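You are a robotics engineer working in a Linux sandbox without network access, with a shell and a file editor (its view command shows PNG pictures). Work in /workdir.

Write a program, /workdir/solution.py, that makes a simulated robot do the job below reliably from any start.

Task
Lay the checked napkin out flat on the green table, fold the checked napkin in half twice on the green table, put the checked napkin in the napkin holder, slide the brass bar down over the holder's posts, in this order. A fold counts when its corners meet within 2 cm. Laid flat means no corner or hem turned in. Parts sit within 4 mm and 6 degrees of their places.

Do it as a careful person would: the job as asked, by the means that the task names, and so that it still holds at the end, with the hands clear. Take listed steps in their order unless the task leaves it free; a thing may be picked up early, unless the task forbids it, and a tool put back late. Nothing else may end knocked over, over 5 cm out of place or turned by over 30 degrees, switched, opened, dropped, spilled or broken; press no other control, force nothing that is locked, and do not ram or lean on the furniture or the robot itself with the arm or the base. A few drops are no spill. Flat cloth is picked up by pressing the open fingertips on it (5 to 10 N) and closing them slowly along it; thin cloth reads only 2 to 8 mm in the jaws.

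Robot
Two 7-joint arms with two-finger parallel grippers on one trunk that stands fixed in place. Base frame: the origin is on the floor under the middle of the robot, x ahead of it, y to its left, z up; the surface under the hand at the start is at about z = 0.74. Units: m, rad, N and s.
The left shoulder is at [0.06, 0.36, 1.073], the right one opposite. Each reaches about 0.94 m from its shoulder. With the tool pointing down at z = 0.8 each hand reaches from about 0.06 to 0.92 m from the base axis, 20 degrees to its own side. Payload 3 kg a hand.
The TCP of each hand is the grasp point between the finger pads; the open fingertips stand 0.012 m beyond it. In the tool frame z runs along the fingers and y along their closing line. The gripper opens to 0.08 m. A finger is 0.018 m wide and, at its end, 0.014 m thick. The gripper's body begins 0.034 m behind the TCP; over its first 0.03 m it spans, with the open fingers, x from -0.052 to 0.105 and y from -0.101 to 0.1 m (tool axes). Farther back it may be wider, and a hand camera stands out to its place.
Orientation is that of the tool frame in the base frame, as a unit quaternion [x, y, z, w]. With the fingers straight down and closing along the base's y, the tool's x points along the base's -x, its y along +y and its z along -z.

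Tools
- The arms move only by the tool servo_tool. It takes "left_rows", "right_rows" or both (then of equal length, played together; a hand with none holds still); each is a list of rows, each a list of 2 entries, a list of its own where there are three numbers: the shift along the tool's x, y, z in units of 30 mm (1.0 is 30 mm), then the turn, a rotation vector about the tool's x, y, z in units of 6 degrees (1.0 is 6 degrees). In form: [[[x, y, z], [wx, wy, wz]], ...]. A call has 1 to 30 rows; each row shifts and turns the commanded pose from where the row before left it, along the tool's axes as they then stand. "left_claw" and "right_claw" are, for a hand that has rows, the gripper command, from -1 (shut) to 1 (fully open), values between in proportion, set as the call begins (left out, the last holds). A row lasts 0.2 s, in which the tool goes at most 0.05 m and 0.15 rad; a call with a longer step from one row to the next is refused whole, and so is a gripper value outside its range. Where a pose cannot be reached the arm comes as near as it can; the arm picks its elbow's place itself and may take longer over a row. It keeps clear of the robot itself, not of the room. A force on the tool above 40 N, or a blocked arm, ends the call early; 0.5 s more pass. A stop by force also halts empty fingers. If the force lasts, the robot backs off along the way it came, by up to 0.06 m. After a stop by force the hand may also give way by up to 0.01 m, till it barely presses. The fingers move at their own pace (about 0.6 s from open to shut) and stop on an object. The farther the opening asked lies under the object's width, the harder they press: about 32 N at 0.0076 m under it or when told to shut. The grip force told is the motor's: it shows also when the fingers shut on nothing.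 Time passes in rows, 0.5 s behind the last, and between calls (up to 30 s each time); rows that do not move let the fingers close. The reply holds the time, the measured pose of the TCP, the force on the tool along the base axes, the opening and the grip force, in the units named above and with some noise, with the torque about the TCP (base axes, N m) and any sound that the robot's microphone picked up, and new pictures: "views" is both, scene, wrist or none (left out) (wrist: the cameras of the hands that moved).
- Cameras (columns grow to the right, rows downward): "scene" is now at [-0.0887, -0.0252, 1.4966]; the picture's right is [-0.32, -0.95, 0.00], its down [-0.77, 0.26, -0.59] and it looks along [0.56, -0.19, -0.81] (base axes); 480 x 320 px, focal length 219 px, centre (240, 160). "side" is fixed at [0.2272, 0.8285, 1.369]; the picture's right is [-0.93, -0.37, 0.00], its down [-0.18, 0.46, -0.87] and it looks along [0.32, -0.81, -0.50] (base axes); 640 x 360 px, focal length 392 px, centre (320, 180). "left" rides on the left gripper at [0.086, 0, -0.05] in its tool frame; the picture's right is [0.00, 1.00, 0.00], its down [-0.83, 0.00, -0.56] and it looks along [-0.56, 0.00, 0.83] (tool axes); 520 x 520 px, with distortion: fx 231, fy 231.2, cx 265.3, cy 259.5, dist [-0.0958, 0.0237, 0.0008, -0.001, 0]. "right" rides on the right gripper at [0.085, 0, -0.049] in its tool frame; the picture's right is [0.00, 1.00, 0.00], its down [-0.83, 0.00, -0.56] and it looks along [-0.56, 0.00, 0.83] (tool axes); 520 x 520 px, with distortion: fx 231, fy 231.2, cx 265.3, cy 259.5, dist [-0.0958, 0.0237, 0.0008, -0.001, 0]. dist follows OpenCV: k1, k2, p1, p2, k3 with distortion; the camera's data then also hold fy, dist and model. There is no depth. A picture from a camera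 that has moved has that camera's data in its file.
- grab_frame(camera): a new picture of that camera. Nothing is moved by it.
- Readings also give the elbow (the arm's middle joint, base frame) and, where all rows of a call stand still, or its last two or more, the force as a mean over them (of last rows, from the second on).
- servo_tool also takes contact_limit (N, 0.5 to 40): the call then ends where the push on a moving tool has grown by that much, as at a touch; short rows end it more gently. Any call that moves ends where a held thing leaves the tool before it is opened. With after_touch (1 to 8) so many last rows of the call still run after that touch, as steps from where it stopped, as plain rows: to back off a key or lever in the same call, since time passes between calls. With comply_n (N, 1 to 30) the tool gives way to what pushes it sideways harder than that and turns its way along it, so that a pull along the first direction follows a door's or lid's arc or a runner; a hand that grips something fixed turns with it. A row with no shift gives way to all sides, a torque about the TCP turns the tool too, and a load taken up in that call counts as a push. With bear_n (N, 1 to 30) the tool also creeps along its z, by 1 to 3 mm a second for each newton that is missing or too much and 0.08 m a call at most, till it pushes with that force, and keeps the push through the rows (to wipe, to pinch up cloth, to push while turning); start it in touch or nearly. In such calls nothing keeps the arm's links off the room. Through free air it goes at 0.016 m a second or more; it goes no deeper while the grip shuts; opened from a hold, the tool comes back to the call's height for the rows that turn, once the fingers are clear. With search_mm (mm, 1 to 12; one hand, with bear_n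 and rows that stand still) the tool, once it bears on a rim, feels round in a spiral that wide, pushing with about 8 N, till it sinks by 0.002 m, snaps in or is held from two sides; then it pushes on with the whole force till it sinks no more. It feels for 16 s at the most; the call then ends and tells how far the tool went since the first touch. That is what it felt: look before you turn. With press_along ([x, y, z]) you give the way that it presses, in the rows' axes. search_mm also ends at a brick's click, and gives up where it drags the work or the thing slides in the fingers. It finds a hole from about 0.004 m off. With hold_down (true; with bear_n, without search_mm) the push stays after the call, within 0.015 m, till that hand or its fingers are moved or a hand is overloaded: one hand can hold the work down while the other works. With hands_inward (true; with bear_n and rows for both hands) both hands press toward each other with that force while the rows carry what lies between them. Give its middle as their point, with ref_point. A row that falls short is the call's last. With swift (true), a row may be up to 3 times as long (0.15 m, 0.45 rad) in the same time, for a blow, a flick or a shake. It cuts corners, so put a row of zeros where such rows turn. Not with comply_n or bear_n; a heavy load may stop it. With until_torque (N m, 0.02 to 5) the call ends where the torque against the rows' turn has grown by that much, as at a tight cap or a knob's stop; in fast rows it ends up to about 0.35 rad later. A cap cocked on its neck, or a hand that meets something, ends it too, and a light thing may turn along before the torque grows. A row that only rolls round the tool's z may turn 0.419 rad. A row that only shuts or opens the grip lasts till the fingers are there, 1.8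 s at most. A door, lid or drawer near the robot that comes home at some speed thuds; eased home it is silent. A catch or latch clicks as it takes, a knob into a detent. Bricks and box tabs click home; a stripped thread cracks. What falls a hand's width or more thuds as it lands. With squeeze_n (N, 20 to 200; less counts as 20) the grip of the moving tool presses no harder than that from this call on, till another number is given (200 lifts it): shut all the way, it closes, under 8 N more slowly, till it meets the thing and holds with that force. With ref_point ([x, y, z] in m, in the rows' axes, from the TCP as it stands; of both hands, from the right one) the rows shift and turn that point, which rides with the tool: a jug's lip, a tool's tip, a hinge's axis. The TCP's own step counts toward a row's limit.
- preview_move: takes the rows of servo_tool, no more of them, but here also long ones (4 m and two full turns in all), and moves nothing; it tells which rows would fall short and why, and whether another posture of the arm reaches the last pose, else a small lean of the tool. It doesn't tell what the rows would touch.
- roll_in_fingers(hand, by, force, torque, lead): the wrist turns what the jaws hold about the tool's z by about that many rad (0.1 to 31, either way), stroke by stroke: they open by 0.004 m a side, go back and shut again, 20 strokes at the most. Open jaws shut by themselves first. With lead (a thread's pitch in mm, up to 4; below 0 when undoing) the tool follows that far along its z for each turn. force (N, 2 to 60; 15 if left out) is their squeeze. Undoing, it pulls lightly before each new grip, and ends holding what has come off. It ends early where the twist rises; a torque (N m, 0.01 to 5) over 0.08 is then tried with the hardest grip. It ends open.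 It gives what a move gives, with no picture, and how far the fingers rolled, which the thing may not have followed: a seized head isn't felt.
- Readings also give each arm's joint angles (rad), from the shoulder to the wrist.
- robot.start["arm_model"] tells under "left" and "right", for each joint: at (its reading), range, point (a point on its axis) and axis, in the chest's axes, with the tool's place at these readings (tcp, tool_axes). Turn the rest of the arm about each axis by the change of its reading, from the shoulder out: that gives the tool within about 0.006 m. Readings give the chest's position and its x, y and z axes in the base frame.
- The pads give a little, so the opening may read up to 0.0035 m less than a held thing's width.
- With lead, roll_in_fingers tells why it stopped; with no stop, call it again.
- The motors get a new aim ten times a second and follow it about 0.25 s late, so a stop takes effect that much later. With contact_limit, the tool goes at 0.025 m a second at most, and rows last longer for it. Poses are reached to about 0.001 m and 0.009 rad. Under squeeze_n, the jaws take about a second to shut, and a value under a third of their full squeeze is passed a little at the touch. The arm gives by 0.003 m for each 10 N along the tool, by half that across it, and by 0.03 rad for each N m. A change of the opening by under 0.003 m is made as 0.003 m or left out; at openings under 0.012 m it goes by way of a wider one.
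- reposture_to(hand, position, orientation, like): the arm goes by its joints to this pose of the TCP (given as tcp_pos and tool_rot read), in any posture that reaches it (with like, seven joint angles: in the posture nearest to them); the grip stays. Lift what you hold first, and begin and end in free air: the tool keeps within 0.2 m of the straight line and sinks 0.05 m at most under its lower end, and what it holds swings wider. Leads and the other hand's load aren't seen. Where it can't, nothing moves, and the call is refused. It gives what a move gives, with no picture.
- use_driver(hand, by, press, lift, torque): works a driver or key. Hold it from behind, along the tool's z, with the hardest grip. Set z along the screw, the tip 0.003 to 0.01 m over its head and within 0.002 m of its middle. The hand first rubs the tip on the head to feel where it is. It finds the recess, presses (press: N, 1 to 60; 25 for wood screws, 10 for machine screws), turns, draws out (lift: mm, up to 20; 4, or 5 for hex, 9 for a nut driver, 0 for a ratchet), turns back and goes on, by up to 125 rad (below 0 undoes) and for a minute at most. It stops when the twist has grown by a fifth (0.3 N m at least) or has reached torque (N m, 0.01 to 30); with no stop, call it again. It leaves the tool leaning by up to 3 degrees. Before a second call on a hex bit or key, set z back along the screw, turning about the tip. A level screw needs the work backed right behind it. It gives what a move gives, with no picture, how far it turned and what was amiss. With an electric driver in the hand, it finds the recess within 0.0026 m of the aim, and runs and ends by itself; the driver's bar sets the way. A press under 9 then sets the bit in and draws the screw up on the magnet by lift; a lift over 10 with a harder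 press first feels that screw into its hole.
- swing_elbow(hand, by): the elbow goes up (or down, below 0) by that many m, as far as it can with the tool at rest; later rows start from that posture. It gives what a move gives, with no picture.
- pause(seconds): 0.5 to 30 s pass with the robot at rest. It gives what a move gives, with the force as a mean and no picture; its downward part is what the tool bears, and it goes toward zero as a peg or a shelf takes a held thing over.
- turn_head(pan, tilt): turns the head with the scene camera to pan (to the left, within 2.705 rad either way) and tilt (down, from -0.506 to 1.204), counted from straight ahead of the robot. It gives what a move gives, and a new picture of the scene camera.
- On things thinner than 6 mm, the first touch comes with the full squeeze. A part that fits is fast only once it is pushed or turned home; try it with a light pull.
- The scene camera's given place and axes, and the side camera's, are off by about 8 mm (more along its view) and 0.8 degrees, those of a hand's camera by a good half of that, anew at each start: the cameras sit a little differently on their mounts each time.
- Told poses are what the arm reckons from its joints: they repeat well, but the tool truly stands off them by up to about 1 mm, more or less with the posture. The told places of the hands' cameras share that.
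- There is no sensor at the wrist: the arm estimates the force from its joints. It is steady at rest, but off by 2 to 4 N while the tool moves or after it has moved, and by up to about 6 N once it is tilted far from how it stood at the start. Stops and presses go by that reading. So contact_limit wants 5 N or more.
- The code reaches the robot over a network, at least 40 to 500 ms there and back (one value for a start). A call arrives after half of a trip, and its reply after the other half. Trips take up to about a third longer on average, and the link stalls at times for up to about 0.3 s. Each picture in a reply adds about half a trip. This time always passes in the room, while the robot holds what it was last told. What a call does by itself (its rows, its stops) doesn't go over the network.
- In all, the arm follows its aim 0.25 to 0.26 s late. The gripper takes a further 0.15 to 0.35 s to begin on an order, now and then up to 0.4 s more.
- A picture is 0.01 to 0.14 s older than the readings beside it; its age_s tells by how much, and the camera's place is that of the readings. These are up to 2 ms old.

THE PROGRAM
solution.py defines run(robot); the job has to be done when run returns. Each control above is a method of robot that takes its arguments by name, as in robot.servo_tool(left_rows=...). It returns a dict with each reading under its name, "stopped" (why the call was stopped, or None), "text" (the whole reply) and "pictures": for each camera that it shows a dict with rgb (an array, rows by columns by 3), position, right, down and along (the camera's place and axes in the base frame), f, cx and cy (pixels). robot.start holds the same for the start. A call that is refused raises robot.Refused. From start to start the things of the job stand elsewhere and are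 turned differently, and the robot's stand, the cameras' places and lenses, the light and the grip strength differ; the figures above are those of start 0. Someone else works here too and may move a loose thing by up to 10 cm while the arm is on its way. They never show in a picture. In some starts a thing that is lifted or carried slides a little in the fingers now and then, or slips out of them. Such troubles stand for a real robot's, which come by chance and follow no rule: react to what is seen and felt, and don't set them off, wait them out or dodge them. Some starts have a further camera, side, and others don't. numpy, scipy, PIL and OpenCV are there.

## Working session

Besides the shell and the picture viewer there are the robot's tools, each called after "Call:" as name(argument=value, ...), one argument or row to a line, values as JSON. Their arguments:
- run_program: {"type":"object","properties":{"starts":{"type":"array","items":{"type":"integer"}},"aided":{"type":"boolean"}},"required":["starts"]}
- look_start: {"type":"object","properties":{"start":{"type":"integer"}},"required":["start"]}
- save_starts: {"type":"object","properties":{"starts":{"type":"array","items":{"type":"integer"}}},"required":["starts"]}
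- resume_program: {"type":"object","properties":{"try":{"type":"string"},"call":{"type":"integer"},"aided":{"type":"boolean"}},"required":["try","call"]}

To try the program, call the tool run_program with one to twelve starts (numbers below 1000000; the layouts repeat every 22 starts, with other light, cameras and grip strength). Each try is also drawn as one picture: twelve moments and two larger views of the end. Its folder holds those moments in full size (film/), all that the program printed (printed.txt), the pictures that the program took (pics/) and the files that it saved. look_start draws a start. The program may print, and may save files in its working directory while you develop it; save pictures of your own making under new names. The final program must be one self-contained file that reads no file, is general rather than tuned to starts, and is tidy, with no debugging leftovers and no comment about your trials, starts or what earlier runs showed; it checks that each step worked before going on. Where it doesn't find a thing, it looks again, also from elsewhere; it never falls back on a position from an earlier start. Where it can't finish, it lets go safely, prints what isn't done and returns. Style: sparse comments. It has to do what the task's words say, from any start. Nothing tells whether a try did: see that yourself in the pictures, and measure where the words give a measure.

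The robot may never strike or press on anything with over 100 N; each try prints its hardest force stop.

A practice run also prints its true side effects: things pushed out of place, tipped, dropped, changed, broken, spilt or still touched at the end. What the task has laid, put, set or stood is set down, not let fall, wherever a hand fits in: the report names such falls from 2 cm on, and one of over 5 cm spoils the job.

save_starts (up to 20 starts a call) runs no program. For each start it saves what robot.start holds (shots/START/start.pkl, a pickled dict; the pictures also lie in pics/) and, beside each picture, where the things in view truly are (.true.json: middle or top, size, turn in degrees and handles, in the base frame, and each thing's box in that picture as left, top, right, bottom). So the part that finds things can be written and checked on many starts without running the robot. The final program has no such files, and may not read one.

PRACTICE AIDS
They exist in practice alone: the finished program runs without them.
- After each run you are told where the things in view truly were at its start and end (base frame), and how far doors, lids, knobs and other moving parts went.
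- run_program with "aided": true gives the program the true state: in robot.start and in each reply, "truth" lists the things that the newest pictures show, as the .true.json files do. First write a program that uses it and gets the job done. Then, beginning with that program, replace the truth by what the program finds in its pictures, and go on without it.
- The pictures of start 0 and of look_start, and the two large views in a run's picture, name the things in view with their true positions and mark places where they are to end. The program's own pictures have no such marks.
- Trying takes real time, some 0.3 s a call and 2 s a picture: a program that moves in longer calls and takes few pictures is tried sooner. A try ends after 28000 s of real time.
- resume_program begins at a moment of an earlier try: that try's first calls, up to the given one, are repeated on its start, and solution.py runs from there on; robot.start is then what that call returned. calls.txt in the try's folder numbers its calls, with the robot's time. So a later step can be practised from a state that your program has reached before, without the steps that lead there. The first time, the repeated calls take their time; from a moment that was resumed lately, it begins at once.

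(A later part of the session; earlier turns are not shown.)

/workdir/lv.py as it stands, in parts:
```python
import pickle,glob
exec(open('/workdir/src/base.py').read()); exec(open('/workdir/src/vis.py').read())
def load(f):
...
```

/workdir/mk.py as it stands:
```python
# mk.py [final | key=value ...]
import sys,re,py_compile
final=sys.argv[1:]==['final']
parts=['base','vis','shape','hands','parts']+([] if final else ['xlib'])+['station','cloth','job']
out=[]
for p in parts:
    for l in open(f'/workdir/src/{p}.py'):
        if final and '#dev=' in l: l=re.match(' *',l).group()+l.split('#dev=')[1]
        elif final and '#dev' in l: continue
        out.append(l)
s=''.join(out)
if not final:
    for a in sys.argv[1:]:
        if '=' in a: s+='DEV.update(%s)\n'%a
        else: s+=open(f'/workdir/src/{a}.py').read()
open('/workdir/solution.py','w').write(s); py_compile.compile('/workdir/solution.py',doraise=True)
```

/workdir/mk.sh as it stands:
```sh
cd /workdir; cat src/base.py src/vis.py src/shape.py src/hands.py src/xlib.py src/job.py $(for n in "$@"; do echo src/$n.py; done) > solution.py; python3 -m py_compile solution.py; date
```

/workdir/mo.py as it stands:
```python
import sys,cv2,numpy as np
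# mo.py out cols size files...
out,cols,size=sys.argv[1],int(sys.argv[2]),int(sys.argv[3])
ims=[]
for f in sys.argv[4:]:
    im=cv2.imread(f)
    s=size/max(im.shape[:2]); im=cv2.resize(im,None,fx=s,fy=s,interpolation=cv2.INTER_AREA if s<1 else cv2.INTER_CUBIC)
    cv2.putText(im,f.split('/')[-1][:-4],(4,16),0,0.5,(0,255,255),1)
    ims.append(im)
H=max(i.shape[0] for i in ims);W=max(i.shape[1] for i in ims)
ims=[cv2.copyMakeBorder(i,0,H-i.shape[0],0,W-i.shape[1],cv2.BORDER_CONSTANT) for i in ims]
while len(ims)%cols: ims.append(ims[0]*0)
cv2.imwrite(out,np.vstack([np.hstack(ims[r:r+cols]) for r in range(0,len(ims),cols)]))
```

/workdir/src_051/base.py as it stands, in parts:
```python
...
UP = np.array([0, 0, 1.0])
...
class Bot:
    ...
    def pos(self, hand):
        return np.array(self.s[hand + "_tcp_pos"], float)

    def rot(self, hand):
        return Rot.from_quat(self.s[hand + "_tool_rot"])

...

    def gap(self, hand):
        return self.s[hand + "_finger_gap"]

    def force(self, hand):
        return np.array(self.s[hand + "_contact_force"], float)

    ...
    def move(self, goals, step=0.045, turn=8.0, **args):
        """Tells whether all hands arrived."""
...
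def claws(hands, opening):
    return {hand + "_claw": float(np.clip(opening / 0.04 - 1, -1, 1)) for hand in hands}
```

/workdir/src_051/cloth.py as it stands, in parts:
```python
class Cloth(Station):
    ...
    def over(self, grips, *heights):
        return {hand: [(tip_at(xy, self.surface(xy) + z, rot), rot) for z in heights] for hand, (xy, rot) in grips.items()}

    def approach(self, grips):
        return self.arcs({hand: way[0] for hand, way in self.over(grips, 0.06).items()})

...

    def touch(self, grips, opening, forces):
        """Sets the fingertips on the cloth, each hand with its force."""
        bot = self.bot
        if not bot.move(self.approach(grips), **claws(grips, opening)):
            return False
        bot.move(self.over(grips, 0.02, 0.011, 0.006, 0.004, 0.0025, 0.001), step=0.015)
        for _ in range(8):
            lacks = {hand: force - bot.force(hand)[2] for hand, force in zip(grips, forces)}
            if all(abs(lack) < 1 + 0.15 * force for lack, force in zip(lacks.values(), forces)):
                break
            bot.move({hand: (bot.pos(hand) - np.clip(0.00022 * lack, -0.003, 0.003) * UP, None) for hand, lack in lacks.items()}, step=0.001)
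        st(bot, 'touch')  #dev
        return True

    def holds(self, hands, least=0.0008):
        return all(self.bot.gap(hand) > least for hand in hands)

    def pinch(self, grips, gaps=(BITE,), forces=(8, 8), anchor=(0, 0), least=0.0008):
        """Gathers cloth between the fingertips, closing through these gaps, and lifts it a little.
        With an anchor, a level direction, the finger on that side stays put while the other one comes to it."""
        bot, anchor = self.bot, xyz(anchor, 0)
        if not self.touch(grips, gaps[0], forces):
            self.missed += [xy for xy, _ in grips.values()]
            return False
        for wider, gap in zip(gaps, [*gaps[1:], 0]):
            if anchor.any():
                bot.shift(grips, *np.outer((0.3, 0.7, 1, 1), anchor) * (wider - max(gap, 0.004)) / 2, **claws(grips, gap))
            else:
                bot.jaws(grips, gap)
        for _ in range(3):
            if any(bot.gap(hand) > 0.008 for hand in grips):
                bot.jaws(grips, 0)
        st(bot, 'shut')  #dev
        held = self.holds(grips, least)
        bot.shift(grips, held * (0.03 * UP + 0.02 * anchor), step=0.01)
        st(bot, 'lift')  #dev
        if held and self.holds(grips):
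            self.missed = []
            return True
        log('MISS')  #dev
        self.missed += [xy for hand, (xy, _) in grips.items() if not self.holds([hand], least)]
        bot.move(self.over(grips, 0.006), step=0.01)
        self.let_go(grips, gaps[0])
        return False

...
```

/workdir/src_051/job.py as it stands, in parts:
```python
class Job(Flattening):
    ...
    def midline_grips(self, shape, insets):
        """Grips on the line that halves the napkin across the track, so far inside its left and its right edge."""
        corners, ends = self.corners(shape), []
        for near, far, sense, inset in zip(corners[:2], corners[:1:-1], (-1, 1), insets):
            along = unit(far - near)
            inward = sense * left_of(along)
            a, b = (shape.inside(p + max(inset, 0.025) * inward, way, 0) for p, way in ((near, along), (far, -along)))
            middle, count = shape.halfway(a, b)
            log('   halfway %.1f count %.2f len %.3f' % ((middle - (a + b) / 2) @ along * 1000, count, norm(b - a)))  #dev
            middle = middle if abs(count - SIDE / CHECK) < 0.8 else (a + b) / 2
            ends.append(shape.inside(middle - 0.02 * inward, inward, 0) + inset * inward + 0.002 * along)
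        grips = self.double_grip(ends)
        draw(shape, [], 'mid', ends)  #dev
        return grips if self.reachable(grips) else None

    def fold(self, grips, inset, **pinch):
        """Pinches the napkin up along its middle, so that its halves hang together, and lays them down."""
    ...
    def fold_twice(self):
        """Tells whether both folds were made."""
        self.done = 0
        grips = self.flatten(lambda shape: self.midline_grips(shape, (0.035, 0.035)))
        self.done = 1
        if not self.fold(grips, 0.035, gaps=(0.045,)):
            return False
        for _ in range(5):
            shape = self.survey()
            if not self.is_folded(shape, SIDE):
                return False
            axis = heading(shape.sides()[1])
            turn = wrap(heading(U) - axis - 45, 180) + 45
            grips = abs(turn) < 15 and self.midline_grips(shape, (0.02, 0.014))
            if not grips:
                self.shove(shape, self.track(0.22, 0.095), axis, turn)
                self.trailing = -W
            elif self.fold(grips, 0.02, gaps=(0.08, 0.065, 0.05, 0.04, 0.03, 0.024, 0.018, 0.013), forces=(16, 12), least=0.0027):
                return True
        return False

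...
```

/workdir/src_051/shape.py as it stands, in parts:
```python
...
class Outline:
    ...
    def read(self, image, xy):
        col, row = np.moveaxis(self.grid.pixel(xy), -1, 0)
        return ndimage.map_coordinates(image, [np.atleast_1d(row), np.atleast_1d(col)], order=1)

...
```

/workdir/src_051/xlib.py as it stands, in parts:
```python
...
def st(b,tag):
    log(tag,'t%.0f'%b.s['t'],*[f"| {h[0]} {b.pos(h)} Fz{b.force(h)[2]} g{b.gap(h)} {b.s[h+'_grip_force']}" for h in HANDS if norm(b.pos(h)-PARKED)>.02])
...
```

```bash
cd /workdir; cat runs/055*/log.txt | cut -c1-330 | head -30; cat runs/054*/log.txt | cut -c1-330 | head -30
```

```text
PB g45 F14 bal it3 2s | l len328 d+19-20 mis+2 g2.1 F13>12 roll+4>+1>-1 tq+0.01 | r len320 d+20-18 mis+1 g1.8 F14>13 roll+1>-1>-4 tq+0.01
CRASH Traceback (most recent call last):
  File "solution.py", line 1347, in run
    try: _run(robot)
         ~~~~^^^^^^^
  File "solution.py", line 1343, in run
    pinch_bench(j,[(.045,14,'bal'),(.045,14,'bal'),(.045,8,'bal'),(.06,14,'bal'),(.03,14,'bal'),(.045,22,'bal')]*2)
    ~~~~~~~~~~~^^^^^^^^^^^^^^^^^^^^^^^^^^^^^^^^^^^^^^^^^^^^^^^^^^^^^^^^^^^^^^^^^^^^^^^^^^^^^^^^^^^^^^^^^^^^^^^^^^^^
  File "solution.py", line 1336, in pinch_bench
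    b.move(j.over(grips,.05,.011,.005,.003,.001,.0),step=.04,**claws(HANDS,.012))
           ~~~~~~^^^^^^^^^^^^^^^^^^^^^^^^^^^^^^^^^^
  File "solution.py", line 795, in over
    return {hand: [(tip_at(xy, self.surface(xy) + z, rot), rot) for z in heights] for hand, (xy, rot) in grips.items()}
                                                                                                         ^^^^^^^^^^^
AttributeError: 'NoneType' object has no attribute 'items'

PB g45 F7 once 6s | l len328 d+18-22 mis-0 g4.9 F7>7 roll-1>-1>+1 tq-0.07 | r len320 d+14-1 mis+13 g0.0 F6>6 roll+4>-1>-9 tq-0.06
PB g30 F7 once 8s | l len288 d+0-24 mis-21 g8.4 F8>7 roll+2>-0>-4 tq+0.12 | r len302 d+0-35 mis-37 g2.1 F7>7 roll-1>-2>+4 tq-0.11
PB g60 F7 once 6s | l len290 d-2-18 mis-14 g1.8 F7>10 roll+1>-1>-1 tq-0.16 | r len291 d+21-1 mis+14 g2.4 F6>7 roll-7>+0>-2 tq+0.13
PB g45 F7 bear 8s | l len275 d-0-9 mis-6 g4.6 F6>7 roll-2>+1>-2 tq+0.01 | r len287 d+16+7 mis+21 g1.8 F6>7 roll+3>-3>-2 tq-0.17
PB g45 F7 steps 11s | l len271 d-1-7 mis-5 g2.1 F6>6 roll+5>-1>-3 tq+0.11 | r len297 d+9-4 mis+1 g1.8 F7>6 roll+3>-1>+2 tq-0.14
PB g20 F7 once 6s | l len271 d+0+1 mis+3 g1.0 F6>6 roll-4>+4>+2 tq+0.10 | r len291 d+0+1 mis-2 g1.0 F6>6 roll-5>+0>-1 tq-0.16
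PB g45 F14 once 2s | l len280 d+7-24 mis-12 g1.8 F13>11 roll+2>-0>-4 tq+0.01 | r len294 d+9+1 mis+6 g1.8 F12>11 roll-1>-0>+3 tq+0.06
PB g30 F14 once 6s | l len266 d+2+3 mis+8 g1.8 F12>10 roll+1>+0>-0 tq+0.11 | r len295 d+19+1 mis+14 g0.3 F14>13 roll+4>-1>-5 tq-0.13
PB g60 F14 once 6s | l len276 d-3-14 mis-12 g3.2 F13>12 roll+7>-3>-5 tq-0.24 | r len303 d+27-22 mis-1 g3.2 F16>13 roll-3>+1>+0 tq-0.19
PB g45 F14 bear 5s | l len266 d+0+6 mis+8 g1.8 F13>13 roll-3>-0>-1 tq+0.17 | r len254 d-3+2 mis-4 g1.8 F12>14 roll-2>-1>-1 tq+0.04
PB g45 F14 steps 10s | l len273 d+0+1 mis+8 g1.8 F12>13 roll+1>+1>+2 tq-0.03 | r len259 d-2+1 mis-5 g1.8 F12>10 roll-3>-1>+2 tq-0.09
PB g20 F14 once 6s | l len288 d+0+1 mis+5 g1.8 F12>12 roll-3>-3>-1 tq-0.10 | r len275 d+0+2 mis-4 g1.8 F12>12 roll-4>+0>+1 tq+0.03
PB g45 F22 once 8s | l len288 d-1-11 mis-5 g8.4 F20>19 roll-2>+1>+4 tq+0.05 | r len281 d+21+7 mis+22 g1.8 F22>19 roll-2>-1>-5 tq-0.30
PB g30 F22 once 6s | l len287 d-1-19 mis-14 g3.8 F19>17 roll+2>-1>-3 tq-0.10 | r len291 d+7+2 mis+3 g3.2 F20>21 roll-6>+1>+1 tq-0.02
PB g60 F22 once 6s | l len269 d-1-4 mis-5 g3.8 F19>17 roll+5>+1>-3 tq-0.14 | r len293 d+16-13 mis-1 g3.5 F21>18 roll-1>+1>-3 tq+0.03
PB g45 F22 bear 4s | l len262 d-1-1 mis+7 g1.8 F20>22 roll-5>-0>+0 tq+0.15 | r len283 d+10+3 mis+7 g5.9 F22>24 roll-6>-2>-4 tq+0.05
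PB g45 F22 steps 18s | l len265 d+1+0 mis+4 g1.8 F22>19 roll+6>-1>+0 tq-0.05 | r len284 d+9+2 mis+5 g4.2 F21>18 roll-1>+1>-3 tq-0.23
PB g20 F22 once 6s | l len267 d+0+0 mis+2 g1.4 F21>20 roll+4>-1>+0 tq-0.01 | r len276 d-1+1 mis-3 g1.8 F22>21 roll+3>+1>-2 tq+0.20
```

```bash
cd /workdir; python3 - <<'E'
import re
s=open('src/cloth.py').read()
a=s.index('    def touch('); b=s.index('    def holds(')
new='''    def touch(self, grips, opening, forces):
        """Sets the fingertips on the cloth, each hand with its force, and rolls the hand until both fingers bear alike."""
        bot, forces = self.bot, dict(zip(grips, forces))
        if not bot.move(self.approach(grips), **claws(grips, opening)):
            return False
        bot.move(self.over(grips, 0.02, 0.011, 0.008, 0.008), step=0.03)
        bot.move(self.over(grips, 0.0075))
        unloaded = {hand: bot.roll(hand) for hand in grips}
        bot.move({hand: (bot.pos(hand) - (0.005 + 0.00025 * forces[hand]) * UP, None) for hand in grips}, step=0.003)
        for i in range(7):
            errors = {hand: (forces[hand] - bot.force(hand)[2], bot.roll(hand) - unloaded[hand]) for hand in grips}
            if all(abs(lack) < 1 + 0.1 * forces[hand] and abs(roll) < 0.0012 for hand, (lack, roll) in errors.items()):
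                break
            unloaded = {hand: bot.roll(hand) for hand in grips}
            bot.move({hand: (bot.pos(hand) - np.clip(0.00025 * lack, -0.004, 0.004) * UP, bot.rot(hand) * Rot.from_rotvec([-roll, 0, 0]))
                      for hand, (lack, roll) in errors.items()}, step=0.002)
        st(bot, 'touch%d %s' % (i, np.array([1000 * bot.roll(hand) for hand in grips]).round(0)))  #dev
        return True

'''
s=s[:a]+new+s[b:]
s=s.replace("forces=(8, 8), anchor","forces=(12, 12), anchor")
open('src/cloth.py','w').write(s)
s=open('src/base.py').read()
s=s.replace('''    def gap(self, hand):''','''    def roll(self, hand):
        return self.rot(hand).apply([0, 1, 0])[2]

    def gap(self, hand):''')
open('src/base.py','w').write(s)
s=open('src/job.py').read()
s=s.replace("self.fold(grips, 0.035, gaps=(0.045,))","self.fold(grips, 0.035, gaps=(0.045,), forces=(14, 14))")
s=s.replace(" + inset * inward + 0.002 * along)"," + inset * inward)")
open('src/job.py','w').write(s)
E
cat runs/053*/log.txt | cut -c1-250 | head -40; grep -n "def run" -A8 src/xgrip.py | head -20; cat runs/053*/calls.txt | sed -n '214,222p' | cut -c1-150
```

```text
   part 0.72 0.80 [ 0.441 -0.023  0.771] 89.46012195853396
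   part 0.77 0.78 [ 0.441 -0.023  0.771] 89.48986106902915
FOUND napkin holder (array([ 0.441, -0.023,  0.771]), 89.48986106902915) [ -1.1  -2.9 -13.   -0.5]
REPOSTURE right [0.324 0.04  0.937] [0.324 0.039 0.938]
   part 0.76 0.74 [ 0.441 -0.022  0.771] 89.37419890381521
   part 0.69 0.56 [ 0.442 -0.015  0.77 ] 89.38561437095933
   part 0.60 0.63 [ 0.447 -0.019  0.771] 89.48732220321031
   part 0.66 0.75 [ 0.442 -0.023  0.771] 89.45285198160116
MOUNT [ 0.004  0.001 -0.003 -0.002  0.004 -0.009]
   part 0.76 0.77 [ 0.441 -0.019  0.774] 90.04630252338632
FOUND napkin holder (array([ 0.441, -0.019,  0.774]), 90.04630252338632) [ -0.8   1.3 -10.2   0. ]
   part 0.97 0.97 [ 0.277 -0.019  0.764] 90.10961743528708
FOUND brass bar (array([ 0.277, -0.019,  0.764]), 90.10961743528708) [-0.2  1.5  7.   0.1]
LAYOUT 0.1984631178197274 [ 0.293 -0.351]
     K call 24 real 633 [[0.625, -0.166, 0.741], [0.342, -0.332, 0.741], [0.496, -0.612, 0.741], [0.778, -0.461, 0.752]] 0.98 top 0.752
SURVEY 3 share 1.015 stale 0
flat? [0.327 0.316 0.322 0.332] [0.457 0.46 ] 1.015 [5.156 5.061 2.359 2.746] [28.032 28.116 28.231 28.325]
   halfway -0.8 count 28.30 len 0.331
   halfway -1.8 count 28.19 len 0.332
touch t531 | l [ 0.5   -0.274  0.756] Fz6.6 g0.0451 0.0 | r [ 0.625 -0.507  0.756] Fz8.1 g0.0451 0.0
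shut t534 | l [ 0.5   -0.274  0.756] Fz6.8 g0.0018 42.4 | r [ 0.625 -0.507  0.756] Fz7.6 g0.0018 43.6
lift t535 | l [ 0.5   -0.273  0.783] Fz2.3 g0.0018 42.8 | r [ 0.625 -0.507  0.783] Fz1.2 g0.0018 42.7
   GAPS lifted max 0 top 0.784 at [0.558, -0.39]
   GAPS hang max 22 10[15, 16, -23] 32[13, -14, 2] top 0.946 at [0.743, -0.285]
laid t546 | l [ 0.44  -0.307  0.768] Fz2.8 g0.0018 42.4 | r [ 0.572 -0.535  0.767] Fz1.2 g0.0018 43.8
     K call 41 real 694 [[0.527, -0.205, 0.741], [0.548, -0.211, 0.742], [0.713, -0.496, 0.741], [0.71, -0.483, 0.752]] 0.5 top 0.765
folded? 0.1709 0.3475 fill 0.956
   GAPS FOLDED max 22 10[15, 16, 1] 32[4, -13, 11] top 0.765 at [0.563, -0.387]
     K call 43 real 696 [[0.527, -0.205, 0.741], [0.548, -0.211, 0.742], [0.713, -0.496, 0.741], [0.71, -0.483, 0.752]] 0.5 top 0.765
SURVEY 2 share 0.522 stale 0
pair 0.1 True 1.0 [ 0.459 -0.281] [ 0.6   -0.538] True
touch t565 | l [ 0.46  -0.279  0.757] Fz6.7 g0.0598 0.0 | r [ 0.602 -0.541  0.756] Fz6.3 g0.0598 0.1
shut t574 | l [ 0.459 -0.279  0.757] Fz5.5 g0.0032 13.1 | r [ 0.602 -0.541  0.756] Fz5.4 g0.0115 42.5
lift t575 | l [ 0.459 -0.278  0.785] Fz2.3 g0.0032 13.7 | r [ 0.602 -0.541  0.784] Fz1.4 g0.0115 42.4
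   !! 53 servo_tool 579.5 stopped in row 4 (right hand): the force on the tool changed by as much as was asked; the commanded pose now lies on the row's line, as far along as the tool got
   span 0.301
   stations [ 0.305 -0.372] [ 0.686 -0.152]
laid t589 | l [ 0.682 -0.15   0.762] Fz6.2 g0.0032 12.5 | r [ 0.836 -0.412  0.761] Fz1.1 g0.0115 42.4
     K call 60 real 772 [[0.619, -0.148, 0.743], [0.588, -0.164, 0.741], [0.667, -0.476, 0.741], [0.753, -0.453, 0.741]] 0.51 top 0.772
SURVEY 1 share 0.539 stale 1
1:def run(robot):
2-    j=Job(robot); b=j.bot
3-    j.go({"left": (PARKED, tool(ACROSS))})
4-    j.look(np.array([0.33,-0.02]),0.3)
5-    V=dict(A=(16,.018,.012),B=(0,0,.0125),C=(20,.004,.013))
6-    for i in range(12):
7-        k='BCA'[i%3]; lean,shift,depth=V[k]
8-        t=thing(b,'brass bar'); top=np.array(t['centre'])+[0,0,.007]; angle=wrap(t['yaw']-90,180)+90
9-        rot=tool(angle,-lean*towards(angle)); p=tip_at(top[:2]-shift*towards(angle),top[2]-depth,rot)
214 470.6 s servo_tool
215 470.9 s grab_frame
216 473.6 s servo_tool
217 476.6 s servo_tool
218 476.9 s grab_frame
219 479.4 s servo_tool
220 479.7 s grab_frame
221 482.6 s servo_tool
222 482.9 s grab_frame
```

```bash
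cd /workdir; python3 mk.py moves=2 guard
```

```text
(no output)
```

Call:
resume_program(
  try="024_start2",
  call=215,
  aided=true,
)

```text
start 2: the program ran to its end; ended at 672 s after 100 calls; force stops 0; side effects: none; picture: runs/056_start2/film.png
truly, at the start (base frame, m): checked napkin middle [0.547, -0.731, 0.76], its own corners [[0.65, -0.701, 0.741], [0.567, -0.777, 0.741], [0.573, -0.781, 0.778], [0.492, -0.62, 0.741]], 26% lying open; green table top [0.596, -0.3, 0.74], turned -90.0 degrees; napkin holder top [0.442, -0.02, 0.756], turned -90.0 degrees; brass bar middle [0.277, -0.02, 0.757], turned -90.0 degrees; napkin holder middle [0.442, -0.02, 0.784], turned -90.0 degrees; slim maple board middle [0.405, -0.02, 0.745], turned -90.0 degrees
truly, at the end (base frame, m): checked napkin middle [0.573, -0.558, 0.752], its own corners [[0.519, -0.484, 0.742], [0.497, -0.466, 0.741], [0.574, -0.451, 0.741], [0.549, -0.469, 0.749]], 27% lying open; green table top [0.596, -0.3, 0.74], turned -90.0 degrees; napkin holder top [0.442, -0.02, 0.756], turned -90.0 degrees; brass bar middle [0.277, -0.02, 0.757], turned -90.0 degrees; napkin holder middle [0.442, -0.02, 0.784], turned -90.0 degrees
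Stopped: the napkin did not come to lie flat. Not done: laying the napkin flat, folding it twice, putting it in the holder, sliding the bar over the posts.
```

```bash
cd /workdir; cat runs/056*/log.txt | grep -v "part " | cut -c1-220 | sed -n '6,90p'
```

```text
LAYOUT 0.1985957371177949 [ 0.293 -0.352]
     K call 24 real 43 [[0.625, -0.166, 0.741], [0.342, -0.332, 0.741], [0.496, -0.612, 0.741], [0.778, -0.461, 0.752]] 0.98 top 0.752
SURVEY 2 share 1.016 stale 0
flat? [0.327 0.318 0.319 0.333] [0.457 0.46 ] 1.016 [4.516 5.694 2.554 2.983] [28.001 28.262 28.285 28.362]
   halfway -0.8 count 28.27 len 0.332
   halfway -1.2 count 28.19 len 0.332
touch3 [0. 1.] t534 | l [ 0.497 -0.275  0.756] Fz12.3 g0.0451 0.2 | r [ 0.624 -0.508  0.756] Fz13.5 g0.0451 0.0
shut t540 | l [ 0.498 -0.275  0.756] Fz11.1 g0.0018 42.8 | r [ 0.625 -0.509  0.756] Fz13.4 g0.0032 5.7
lift t541 | l [ 0.497 -0.273  0.78 ] Fz1.6 g0.0018 42.7 | r [ 0.624 -0.509  0.779] Fz1.6 g0.0018 42.7
   GAPS lifted max 0 top 0.781 at [0.562, -0.393]
   GAPS hang max 24 10[2, 5, -2] 32[23, -3, 3] top 0.947 at [0.742, -0.292]
laid t553 | l [ 0.441 -0.309  0.767] Fz2.1 g0.0018 43.1 | r [ 0.576 -0.541  0.767] Fz1.2 g0.0018 42.8
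     K call 42 real 98 [[0.549, -0.206, 0.741], [0.55, -0.214, 0.741], [0.717, -0.499, 0.741], [0.716, -0.493, 0.752]] 0.51 top 0.756
folded? 0.1734 0.3420 fill 0.973
   GAPS FOLDED max 8 10[-3, 7, 0] 32[2, -6, 11] top 0.756 at [0.569, -0.391]
touch2 [-1.] t570 | r [ 0.567 -0.39   0.754] Fz9.2 g0.0798 0.2
stroked t575 | r [ 0.532 -0.325  0.754] Fz12.4 g0.0798 0.1
     K call 52 real 126 [[0.352, -0.337, 0.741], [0.359, -0.332, 0.741], [0.642, -0.176, 0.741], [0.635, -0.176, 0.752]] 0.5 top 0.755
folded? 0.1707 0.3402 fill 0.975
   GAPS FOLDED max 9 10[9, -1, 0] 32[-6, -4, 11] top 0.755 at [0.533, -0.322]
   halfway -3.5 count 28.58 len 0.333
   halfway -0.0 count 28.42 len 0.338
touch2 [-0.  0.] t593 | l [ 0.497 -0.265  0.757] Fz14.6 g0.0798 0.1 | r [ 0.57  -0.386  0.755] Fz10.8 g0.0798 0.0
shut t610 | l [ 0.498 -0.265  0.757] Fz13.8 g0.0038 7.5 | r [ 0.571 -0.387  0.756] Fz10.4 g0.0038 12.0
lift t612 | l [ 0.496 -0.264  0.78 ] Fz2.7 g0.0032 6.0 | r [ 0.57  -0.386  0.782] Fz0.2 g0.0035 10.7
   GAPS lifted max 16 10[-9, 8, 0] 32[-15, -5, 12] top 0.8 at [0.534, -0.325]
   GAPS hang max 42 10[-9, 18, -16] 20[17, 16, -17] 21[27, -2, -1] 30[32, 9, 3] 31[41, -9, 19] 32[14, -7, 20] top 0.963 at [0.703, -0.223]
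laid t624 | l [ 0.434 -0.295  0.766] Fz3.2 g0.0035 7.2 | r [ 0.506 -0.418  0.768] Fz1.9 g0.0035 11.0
FOUND napkin holder (array([ 0.441, -0.019,  0.774]), 90.10069743970965) [-0.7  1.3 -9.9  0.1]
     K call 78 real 263 [[0.532, -0.223, 0.746], [0.562, -0.227, 0.741], [0.564, -0.226, 0.741], [0.545, -0.228, 0.756]] 0.27 top 0.772
folded? 0.1745 0.1868 fill 0.956
   GAPS FOLDED max 32 10[24, 18, -5] 20[26, 19, -5] 21[2, 0, 0] 30[9, 11, 10] 31[-15, -8, 15] 32[-17, -8, 15] top 0.772 at [0.517, -0.329]
     K call 80 real 265 [[0.532, -0.223, 0.746], [0.562, -0.227, 0.741], [0.564, -0.226, 0.741], [0.545, -0.228, 0.756]] 0.27 top 0.772
SURVEY 1 share 0.287 stale 0
touch3 [-2.] t648 | r [ 0.491 -0.404  0.755] Fz11.6 g0.0595 0.2
shut t654 | r [ 0.492 -0.405  0.755] Fz11.2 g0.0038 7.7
lift t656 | r [ 0.491 -0.404  0.781] Fz1.4 g0.0035 5.7
laid t664 | r [ 0.615 -0.629  0.757] Fz3.9 g0.0035 6.6
     K call 95 real 356 [[0.519, -0.484, 0.742], [0.497, -0.466, 0.741], [0.574, -0.451, 0.741], [0.549, -0.469, 0.749]] 0.27 top 0.771
SURVEY 0 share 0.287 stale 0
END 0 real 357 t 672
```

```bash
cd /workdir; ls runs/056*/ | head -30; ls runs/056*/pics | tail -22; python3 mo.py v/a.png 4 380 runs/056*/d0*.png
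```

```text
calls.txt
d00_mid.png
d01_FLAT.png
d02_folded.png
d03_folded.png
d04_mid.png
d05_folded.png
d06_trail.png
d07_end.png
film
film.png
log.txt
pics
printed.txt
solution.py
282_right.json
282_right.png
294_right.json
294_right.png
298_right.json
298_right.png
304_right.json
304_right.png
314_right.json
314_right.png
332_right.json
332_right.png
337_right.json
337_right.png
342_right.json
342_right.png
344_right.json
344_right.png
346_right.json
346_right.png
362_right.json
362_right.png
```

View /workdir/v/a.png

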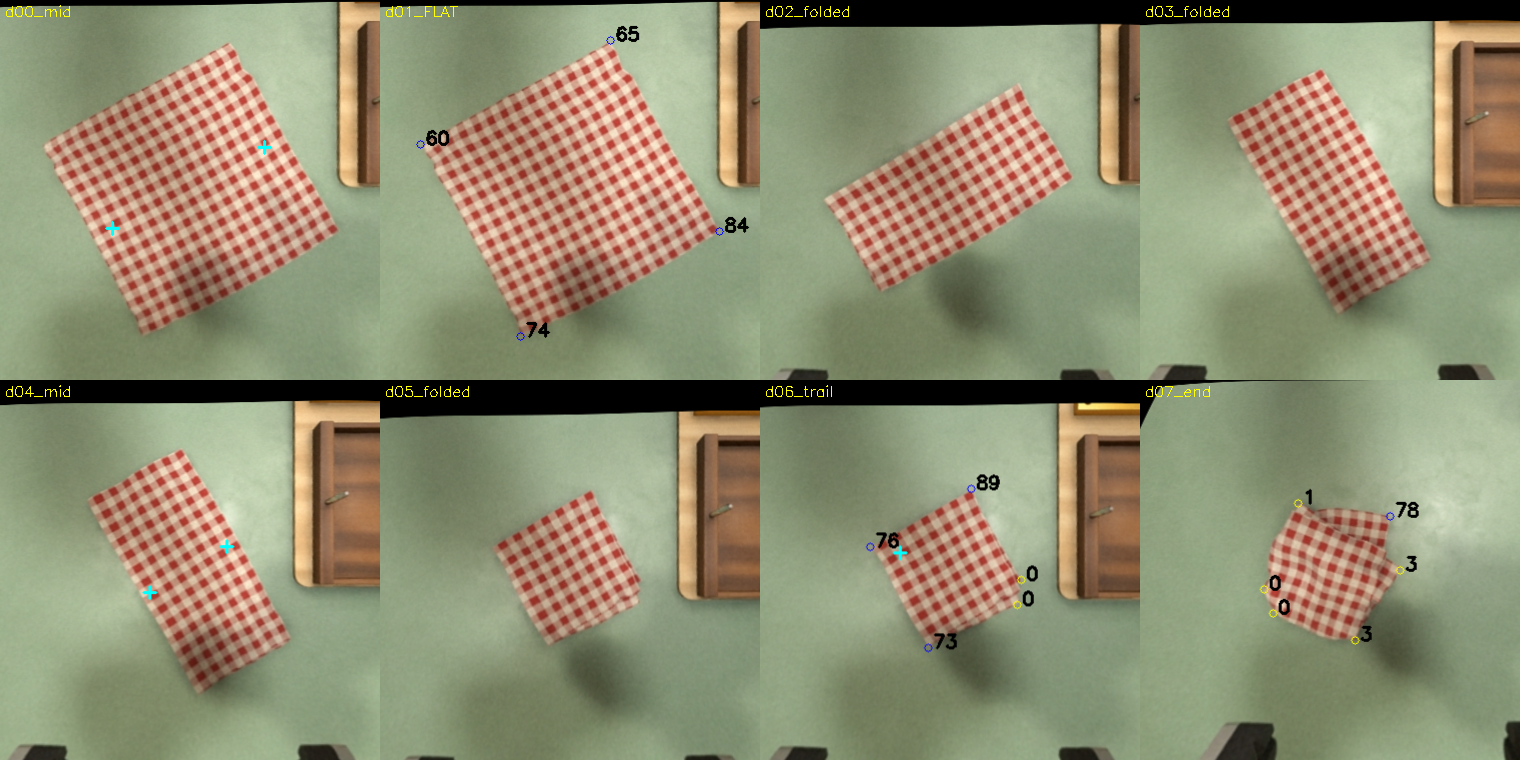

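```bash
cd /workdir; cat q.sh; cat queue.txt | head; ls locks | head -3; ls old | head -40; grep -n "queue" -r old/*.py src_0*/*.py | head -5; cat runs/056*/calls.txt | sed -n '264,275p' | cut -c1-100
```

```text
# q.sh 'variant' ...
rm -rf /workdir/locks; mkdir /workdir/locks; printf '%s\n' "$@" > /workdir/queue.txt
hang(j,*plough(j,sh,.055),end=-.055)
hang(j,*plough(j,sh,.072),end=-.045)
ramp(j,*plough(j,to_far(j,sh),.034))
0
1
2
bench.py
e1.py
e10.py
e11.py
e12.py
e13.py
e14.py
e15.py
e16.py
e17.py
e18.py
e19.py
e2.py
e20.py
e3.py
e4.py
e5.py
e6.py
e7.py
e8.py
e9.py
old/e19.py:3:    q=open('/workdir/queue.txt').read().strip().split('\n')
src_044/e19.py:3:    q=open('/workdir/queue.txt').read().strip().split('\n')
264 568.5 s servo_tool
265 569.6 s servo_tool
266 575.2 s servo_tool
267 576.6 s servo_tool
268 581.1 s servo_tool
269 581.4 s grab_frame
270 582.0 s preview_move
271 586.8 s servo_tool
272 588.5 s servo_tool
273 589.5 s servo_tool
274 591.1 s servo_tool
275 592.0 s servo_tool
```

```bash
cd /workdir; cat old/e19.py | cut -c1-260; grep -h "GAPS" runs/03[4-8]*/log.txt | cut -c1-170 | head -40; for i in 14 15 16 17 18; do echo "--- e$i"; grep -n "^def " old/e$i.py | cut -c1-140; done
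```

```text
import os
def variant():
    q=open('/workdir/queue.txt').read().strip().split('\n')
    for i,l in enumerate(q):
        try: os.close(os.open('/workdir/locks/%d'%i,os.O_CREAT|os.O_EXCL))
        except FileExistsError: continue
        log('=== VARIANT',l); return l
    return q[-1]
def plough(j,sh,over=.034,out=.004,press=dict(left=12,right=10),inl=.02,inr=.014):
    b=j.bot; c=j.corners(sh); along=unit(c[1]-c[0]); inward=towards(heading(along)+90); opening=over+out
    ends=[sh.inside(p-.03*inward,inward,0)+(opening/2-out)*inward for p in (c[0]+inl*along,c[1]-inr*along)]
    g=pair(j,ends,17); log('=== STOW',j.reachable(g),ends,norm(ends[1]-ends[0])); a=heading(inward)
    j.touch(g,opening,5); bear(j,press); all4(b,'bear',a)
    last=opening
    for o in np.r_[np.arange(opening-.008,.011,-.008),0]:
        d=(last-max(o,.004))/2; last=o
        b.move({h:[(b.pos(h)-xyz(s*d*inward,0)*-1,None) for s in (.3,.7,1,1)] for h in HANDS},**claws(HANDS,o))
        if .011<o<.02 or .027<o<.036: snap(b,['left'],'%.3f'%o)
    all4(b,'shut',a); snap(b,HANDS,'shut')
    return sum(b.pos(h)+b.rot(h).apply(.012*UP) for h in HANDS)[:2]/2,inward,heading(along)
def finish(j,opening=.03):
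    b=j.bot; all4(b,'laid',0); snap(b,['left'],'down')
    b.still(HANDS,2,**claws(HANDS,opening))
    b.move({h:(b.pos(h)+.08*UP,None) for h in HANDS},step=.02); j.part(); j.park_left(.4)
    v=j.look(j.holder,.3,yaw=0); corners(b); all4(b,'end',0); draw(Outline(v,j.holder,.76,(.4,.4)),[],'in')
def hang(j,m,inward,chord,end=-.072):
    b=j.bot
    b.move(rigid(j,[(m+.02*inward,.03,chord),(m+.10*inward,.15,chord),(m+.1*inward,.25,chord),(j.holder+[.1,0],.25,-90)]),step=.025); all4(b,'over',0); snap(b,['left'],'over')
    at=lambda x,z:(j.holder+[x,0],z+.016,-90)
    b.move(rigid(j,[at(.1,.165),at(.085,.145),at(.04,.11),at(-.03,.055),at(-.055,.03),at(end,.016)]),step=.02); finish(j)
def to_far(j,sh):
    b=j.bot; c=j.corners(sh); xy=c.mean(0); a=heading(c[3]+c[2]-c[0]-c[1]); j.park_left(.4)
    goal=j.holder+[.26,0]
    j.touch({'right':(xy,tool(a))},.08,10); z=b.pos('right')[2]
    b.move({'right':[(xyz([goal[0],max(xy[1],goal[1]-.28)],z),tool(0)),(xyz(goal,z),tool(0))]},step=.008,turn=4,bear_n=10); st(b,'turned')
    b.move({'right':(b.pos('right')+.05*UP,None)},step=.025); j.angle=0
    sh=Outline(j.look(j.overhead(goal,.7),.3),goal,.742,(.4,.4)); draw(sh,[],'far'); all4(b,'far',0); return sh
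def ramp(j,m,inward,chord,end=-.072,z=.06):
    b=j.bot; at=lambda x,z:(j.holder+[x,0],z,-90)
    b.move(rigid(j,[(m-.005*inward,.02,chord),at(.13,z),at(0,z)]),step=.015); all4(b,'ramp',0); snap(b,['left'],'ramp')
    b.move(rigid(j,[at(-.04,z),at(end,.032)]),step=.015); finish(j)
def run(robot):
    j=setup(robot); b=j.bot; track(j); SNAP[1]=False
    sh=see(j,'pre'); SNAP[1]=True
    exec(variant(),globals(),dict(j=j,b=b,sh=sh))
   GAPS  {(1, 0): [-2.0, 8.0, 0.0], (3, 2): [2.0, -7.0, 11.0]} top 0.757
   GAPS  {(1, 0): [8.0, -1.0, 0.0], (3, 2): [-7.0, -3.0, 11.0]} top 0.754
   GAPS shut {(1, 0): [-5.0, 6.0, 0.0], (3, 2): [-13.0, -2.0, 12.0]} top 0.767
   GAPS hang {(1, 0): [-12.0, 22.0, -20.0], (2, 0): [13.0, 12.0, -20.0], (2, 1): [24.0, -10.0, 0.0], (3, 0): [29.0, 9.0, 0.0], (3, 1): [41.0, -13.0, 20.0], (3, 2): [17.0,
   GAPS laid {(1, 0): [35.0, 26.0, -2.0], (2, 0): [41.0, 18.0, -2.0], (2, 1): [6.0, -8.0, 0.0], (3, 0): [26.0, 11.0, 11.0], (3, 1): [-9.0, -14.0, 13.0], (3, 2): [-15.0, -
   GAPS  {(1, 0): [35.0, 26.0, -2.0], (2, 0): [42.0, 17.0, -2.0], (2, 1): [7.0, -9.0, 0.0], (3, 0): [26.0, 11.0, 11.0], (3, 1): [-9.0, -14.0, 13.0], (3, 2): [-16.0, -6.0,
   GAPS  {(1, 0): [8.0, -1.0, 0.0], (3, 2): [-7.0, -3.0, 11.0]} top 0.754
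   GAPS  {(1, 0): [22.0, -2.0, -1.0], (2, 0): [57.0, -10.0, 0.0], (2, 1): [35.0, -7.0, 1.0], (3, 0): [35.0, -21.0, 11.0], (3, 1): [13.0, -19.0, 12.0], (3, 2): [-22.0, -12
   GAPS  {(1, 0): [8.0, -1.0, 0.0], (3, 2): [-7.0, -3.0, 11.0]} top 0.754
   GAPS  {(1, 0): [49.0, 78.0, -3.0], (2, 0): [42.0, 63.0, 5.0], (2, 1): [-6.0, -15.0, 8.0], (3, 0): [9.0, 10.0, 8.0], (3, 1): [-39.0, -68.0, 11.0], (3, 2): [-33.0, -53.0
   GAPS  {(1, 0): [8.0, -1.0, 0.0], (3, 2): [-7.0, -3.0, 11.0]} top 0.754
   GAPS  {(1, 0): [19.0, 19.0, -3.0], (2, 0): [16.0, -15.0, -3.0], (2, 1): [-3.0, -34.0, 0.0], (3, 0): [-3.0, -24.0, 8.0], (3, 1): [-23.0, -43.0, 11.0], (3, 2): [-19.0, -
   GAPS  {(1, 0): [8.0, -1.0, 0.0], (3, 2): [-7.0, -3.0, 11.0]} top 0.754
   GAPS  {(1, 0): [7.0, 5.0, 0.0], (2, 0): [28.0, 12.0, 0.0], (2, 1): [21.0, 6.0, 0.0], (3, 0): [12.0, 6.0, 14.0], (3, 1): [4.0, 0.0, 14.0], (3, 2): [-16.0, -6.0, 14.0]} 
--- e14
1:def track(j):
7:def lay(j,sh,body,inset,rel):
28:def drag(j,sh,body,d):
33:def see(j,tag):
35:def run(robot):
--- e15
1:def track(j):
7:def lay(j,sh,body,inset,rel):
31:def drag(j,sh,body,d):
36:def see(j,tag):
40:def K(b):
42:def shake(j,amp):
46:def run(robot):
--- e16
1:def track(j):
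7:def lay(j,sh,body,flip=1,inset=.04):
24:def drag(j,sh,body,d):
29:def see(j,tag):
31:def gaps(b,tag='',look=False):
35:def profile(j,xy,yaw,tag):
41:def pair(j,ends,lean):
48:def release(j,fwd,opening=.02):
52:def fold(j,grips,press,opening):
63:def turn_strip(j,sh):
76:def stow(j,sh):
88:def folds(j,sh):
--- e17
1:def run(robot):
--- e18
1:def bear(j,press):
7:def slow_pinch(j,grips,opening,press,anchor=None):
19:def shove(j,sh,goal,axis):
27:def lay_fold(j,left,off):
43:def fold2(j,sh):
48:def place_strip(j,sh):
51:def slip(b,tag):
54:def fold2(j,sh,inl=.022,inr=.012,opening=.07,press=dict(left=18,right=12),order=(HANDS,),taut=0,step=.01):
70:def fold2(j,sh,inl=.022,inr=.012,opening=.08,press=dict(left=14,right=10),until=.04,rise=.004,step=.01,lay=True):
85:def fold2(j,sh,inl=.022,inr=.012,press=dict(left=14,right=10),plan=()):
99:def rigid(j,stations):
106:def all4(b,tag,a=30):
109:def stow(j,sh,over=.034,out=.004,press=dict(left=12,right=10)):
127:def stow(j,sh,stub=.014,opening=.06,press=dict(left=16,right=12)):
```

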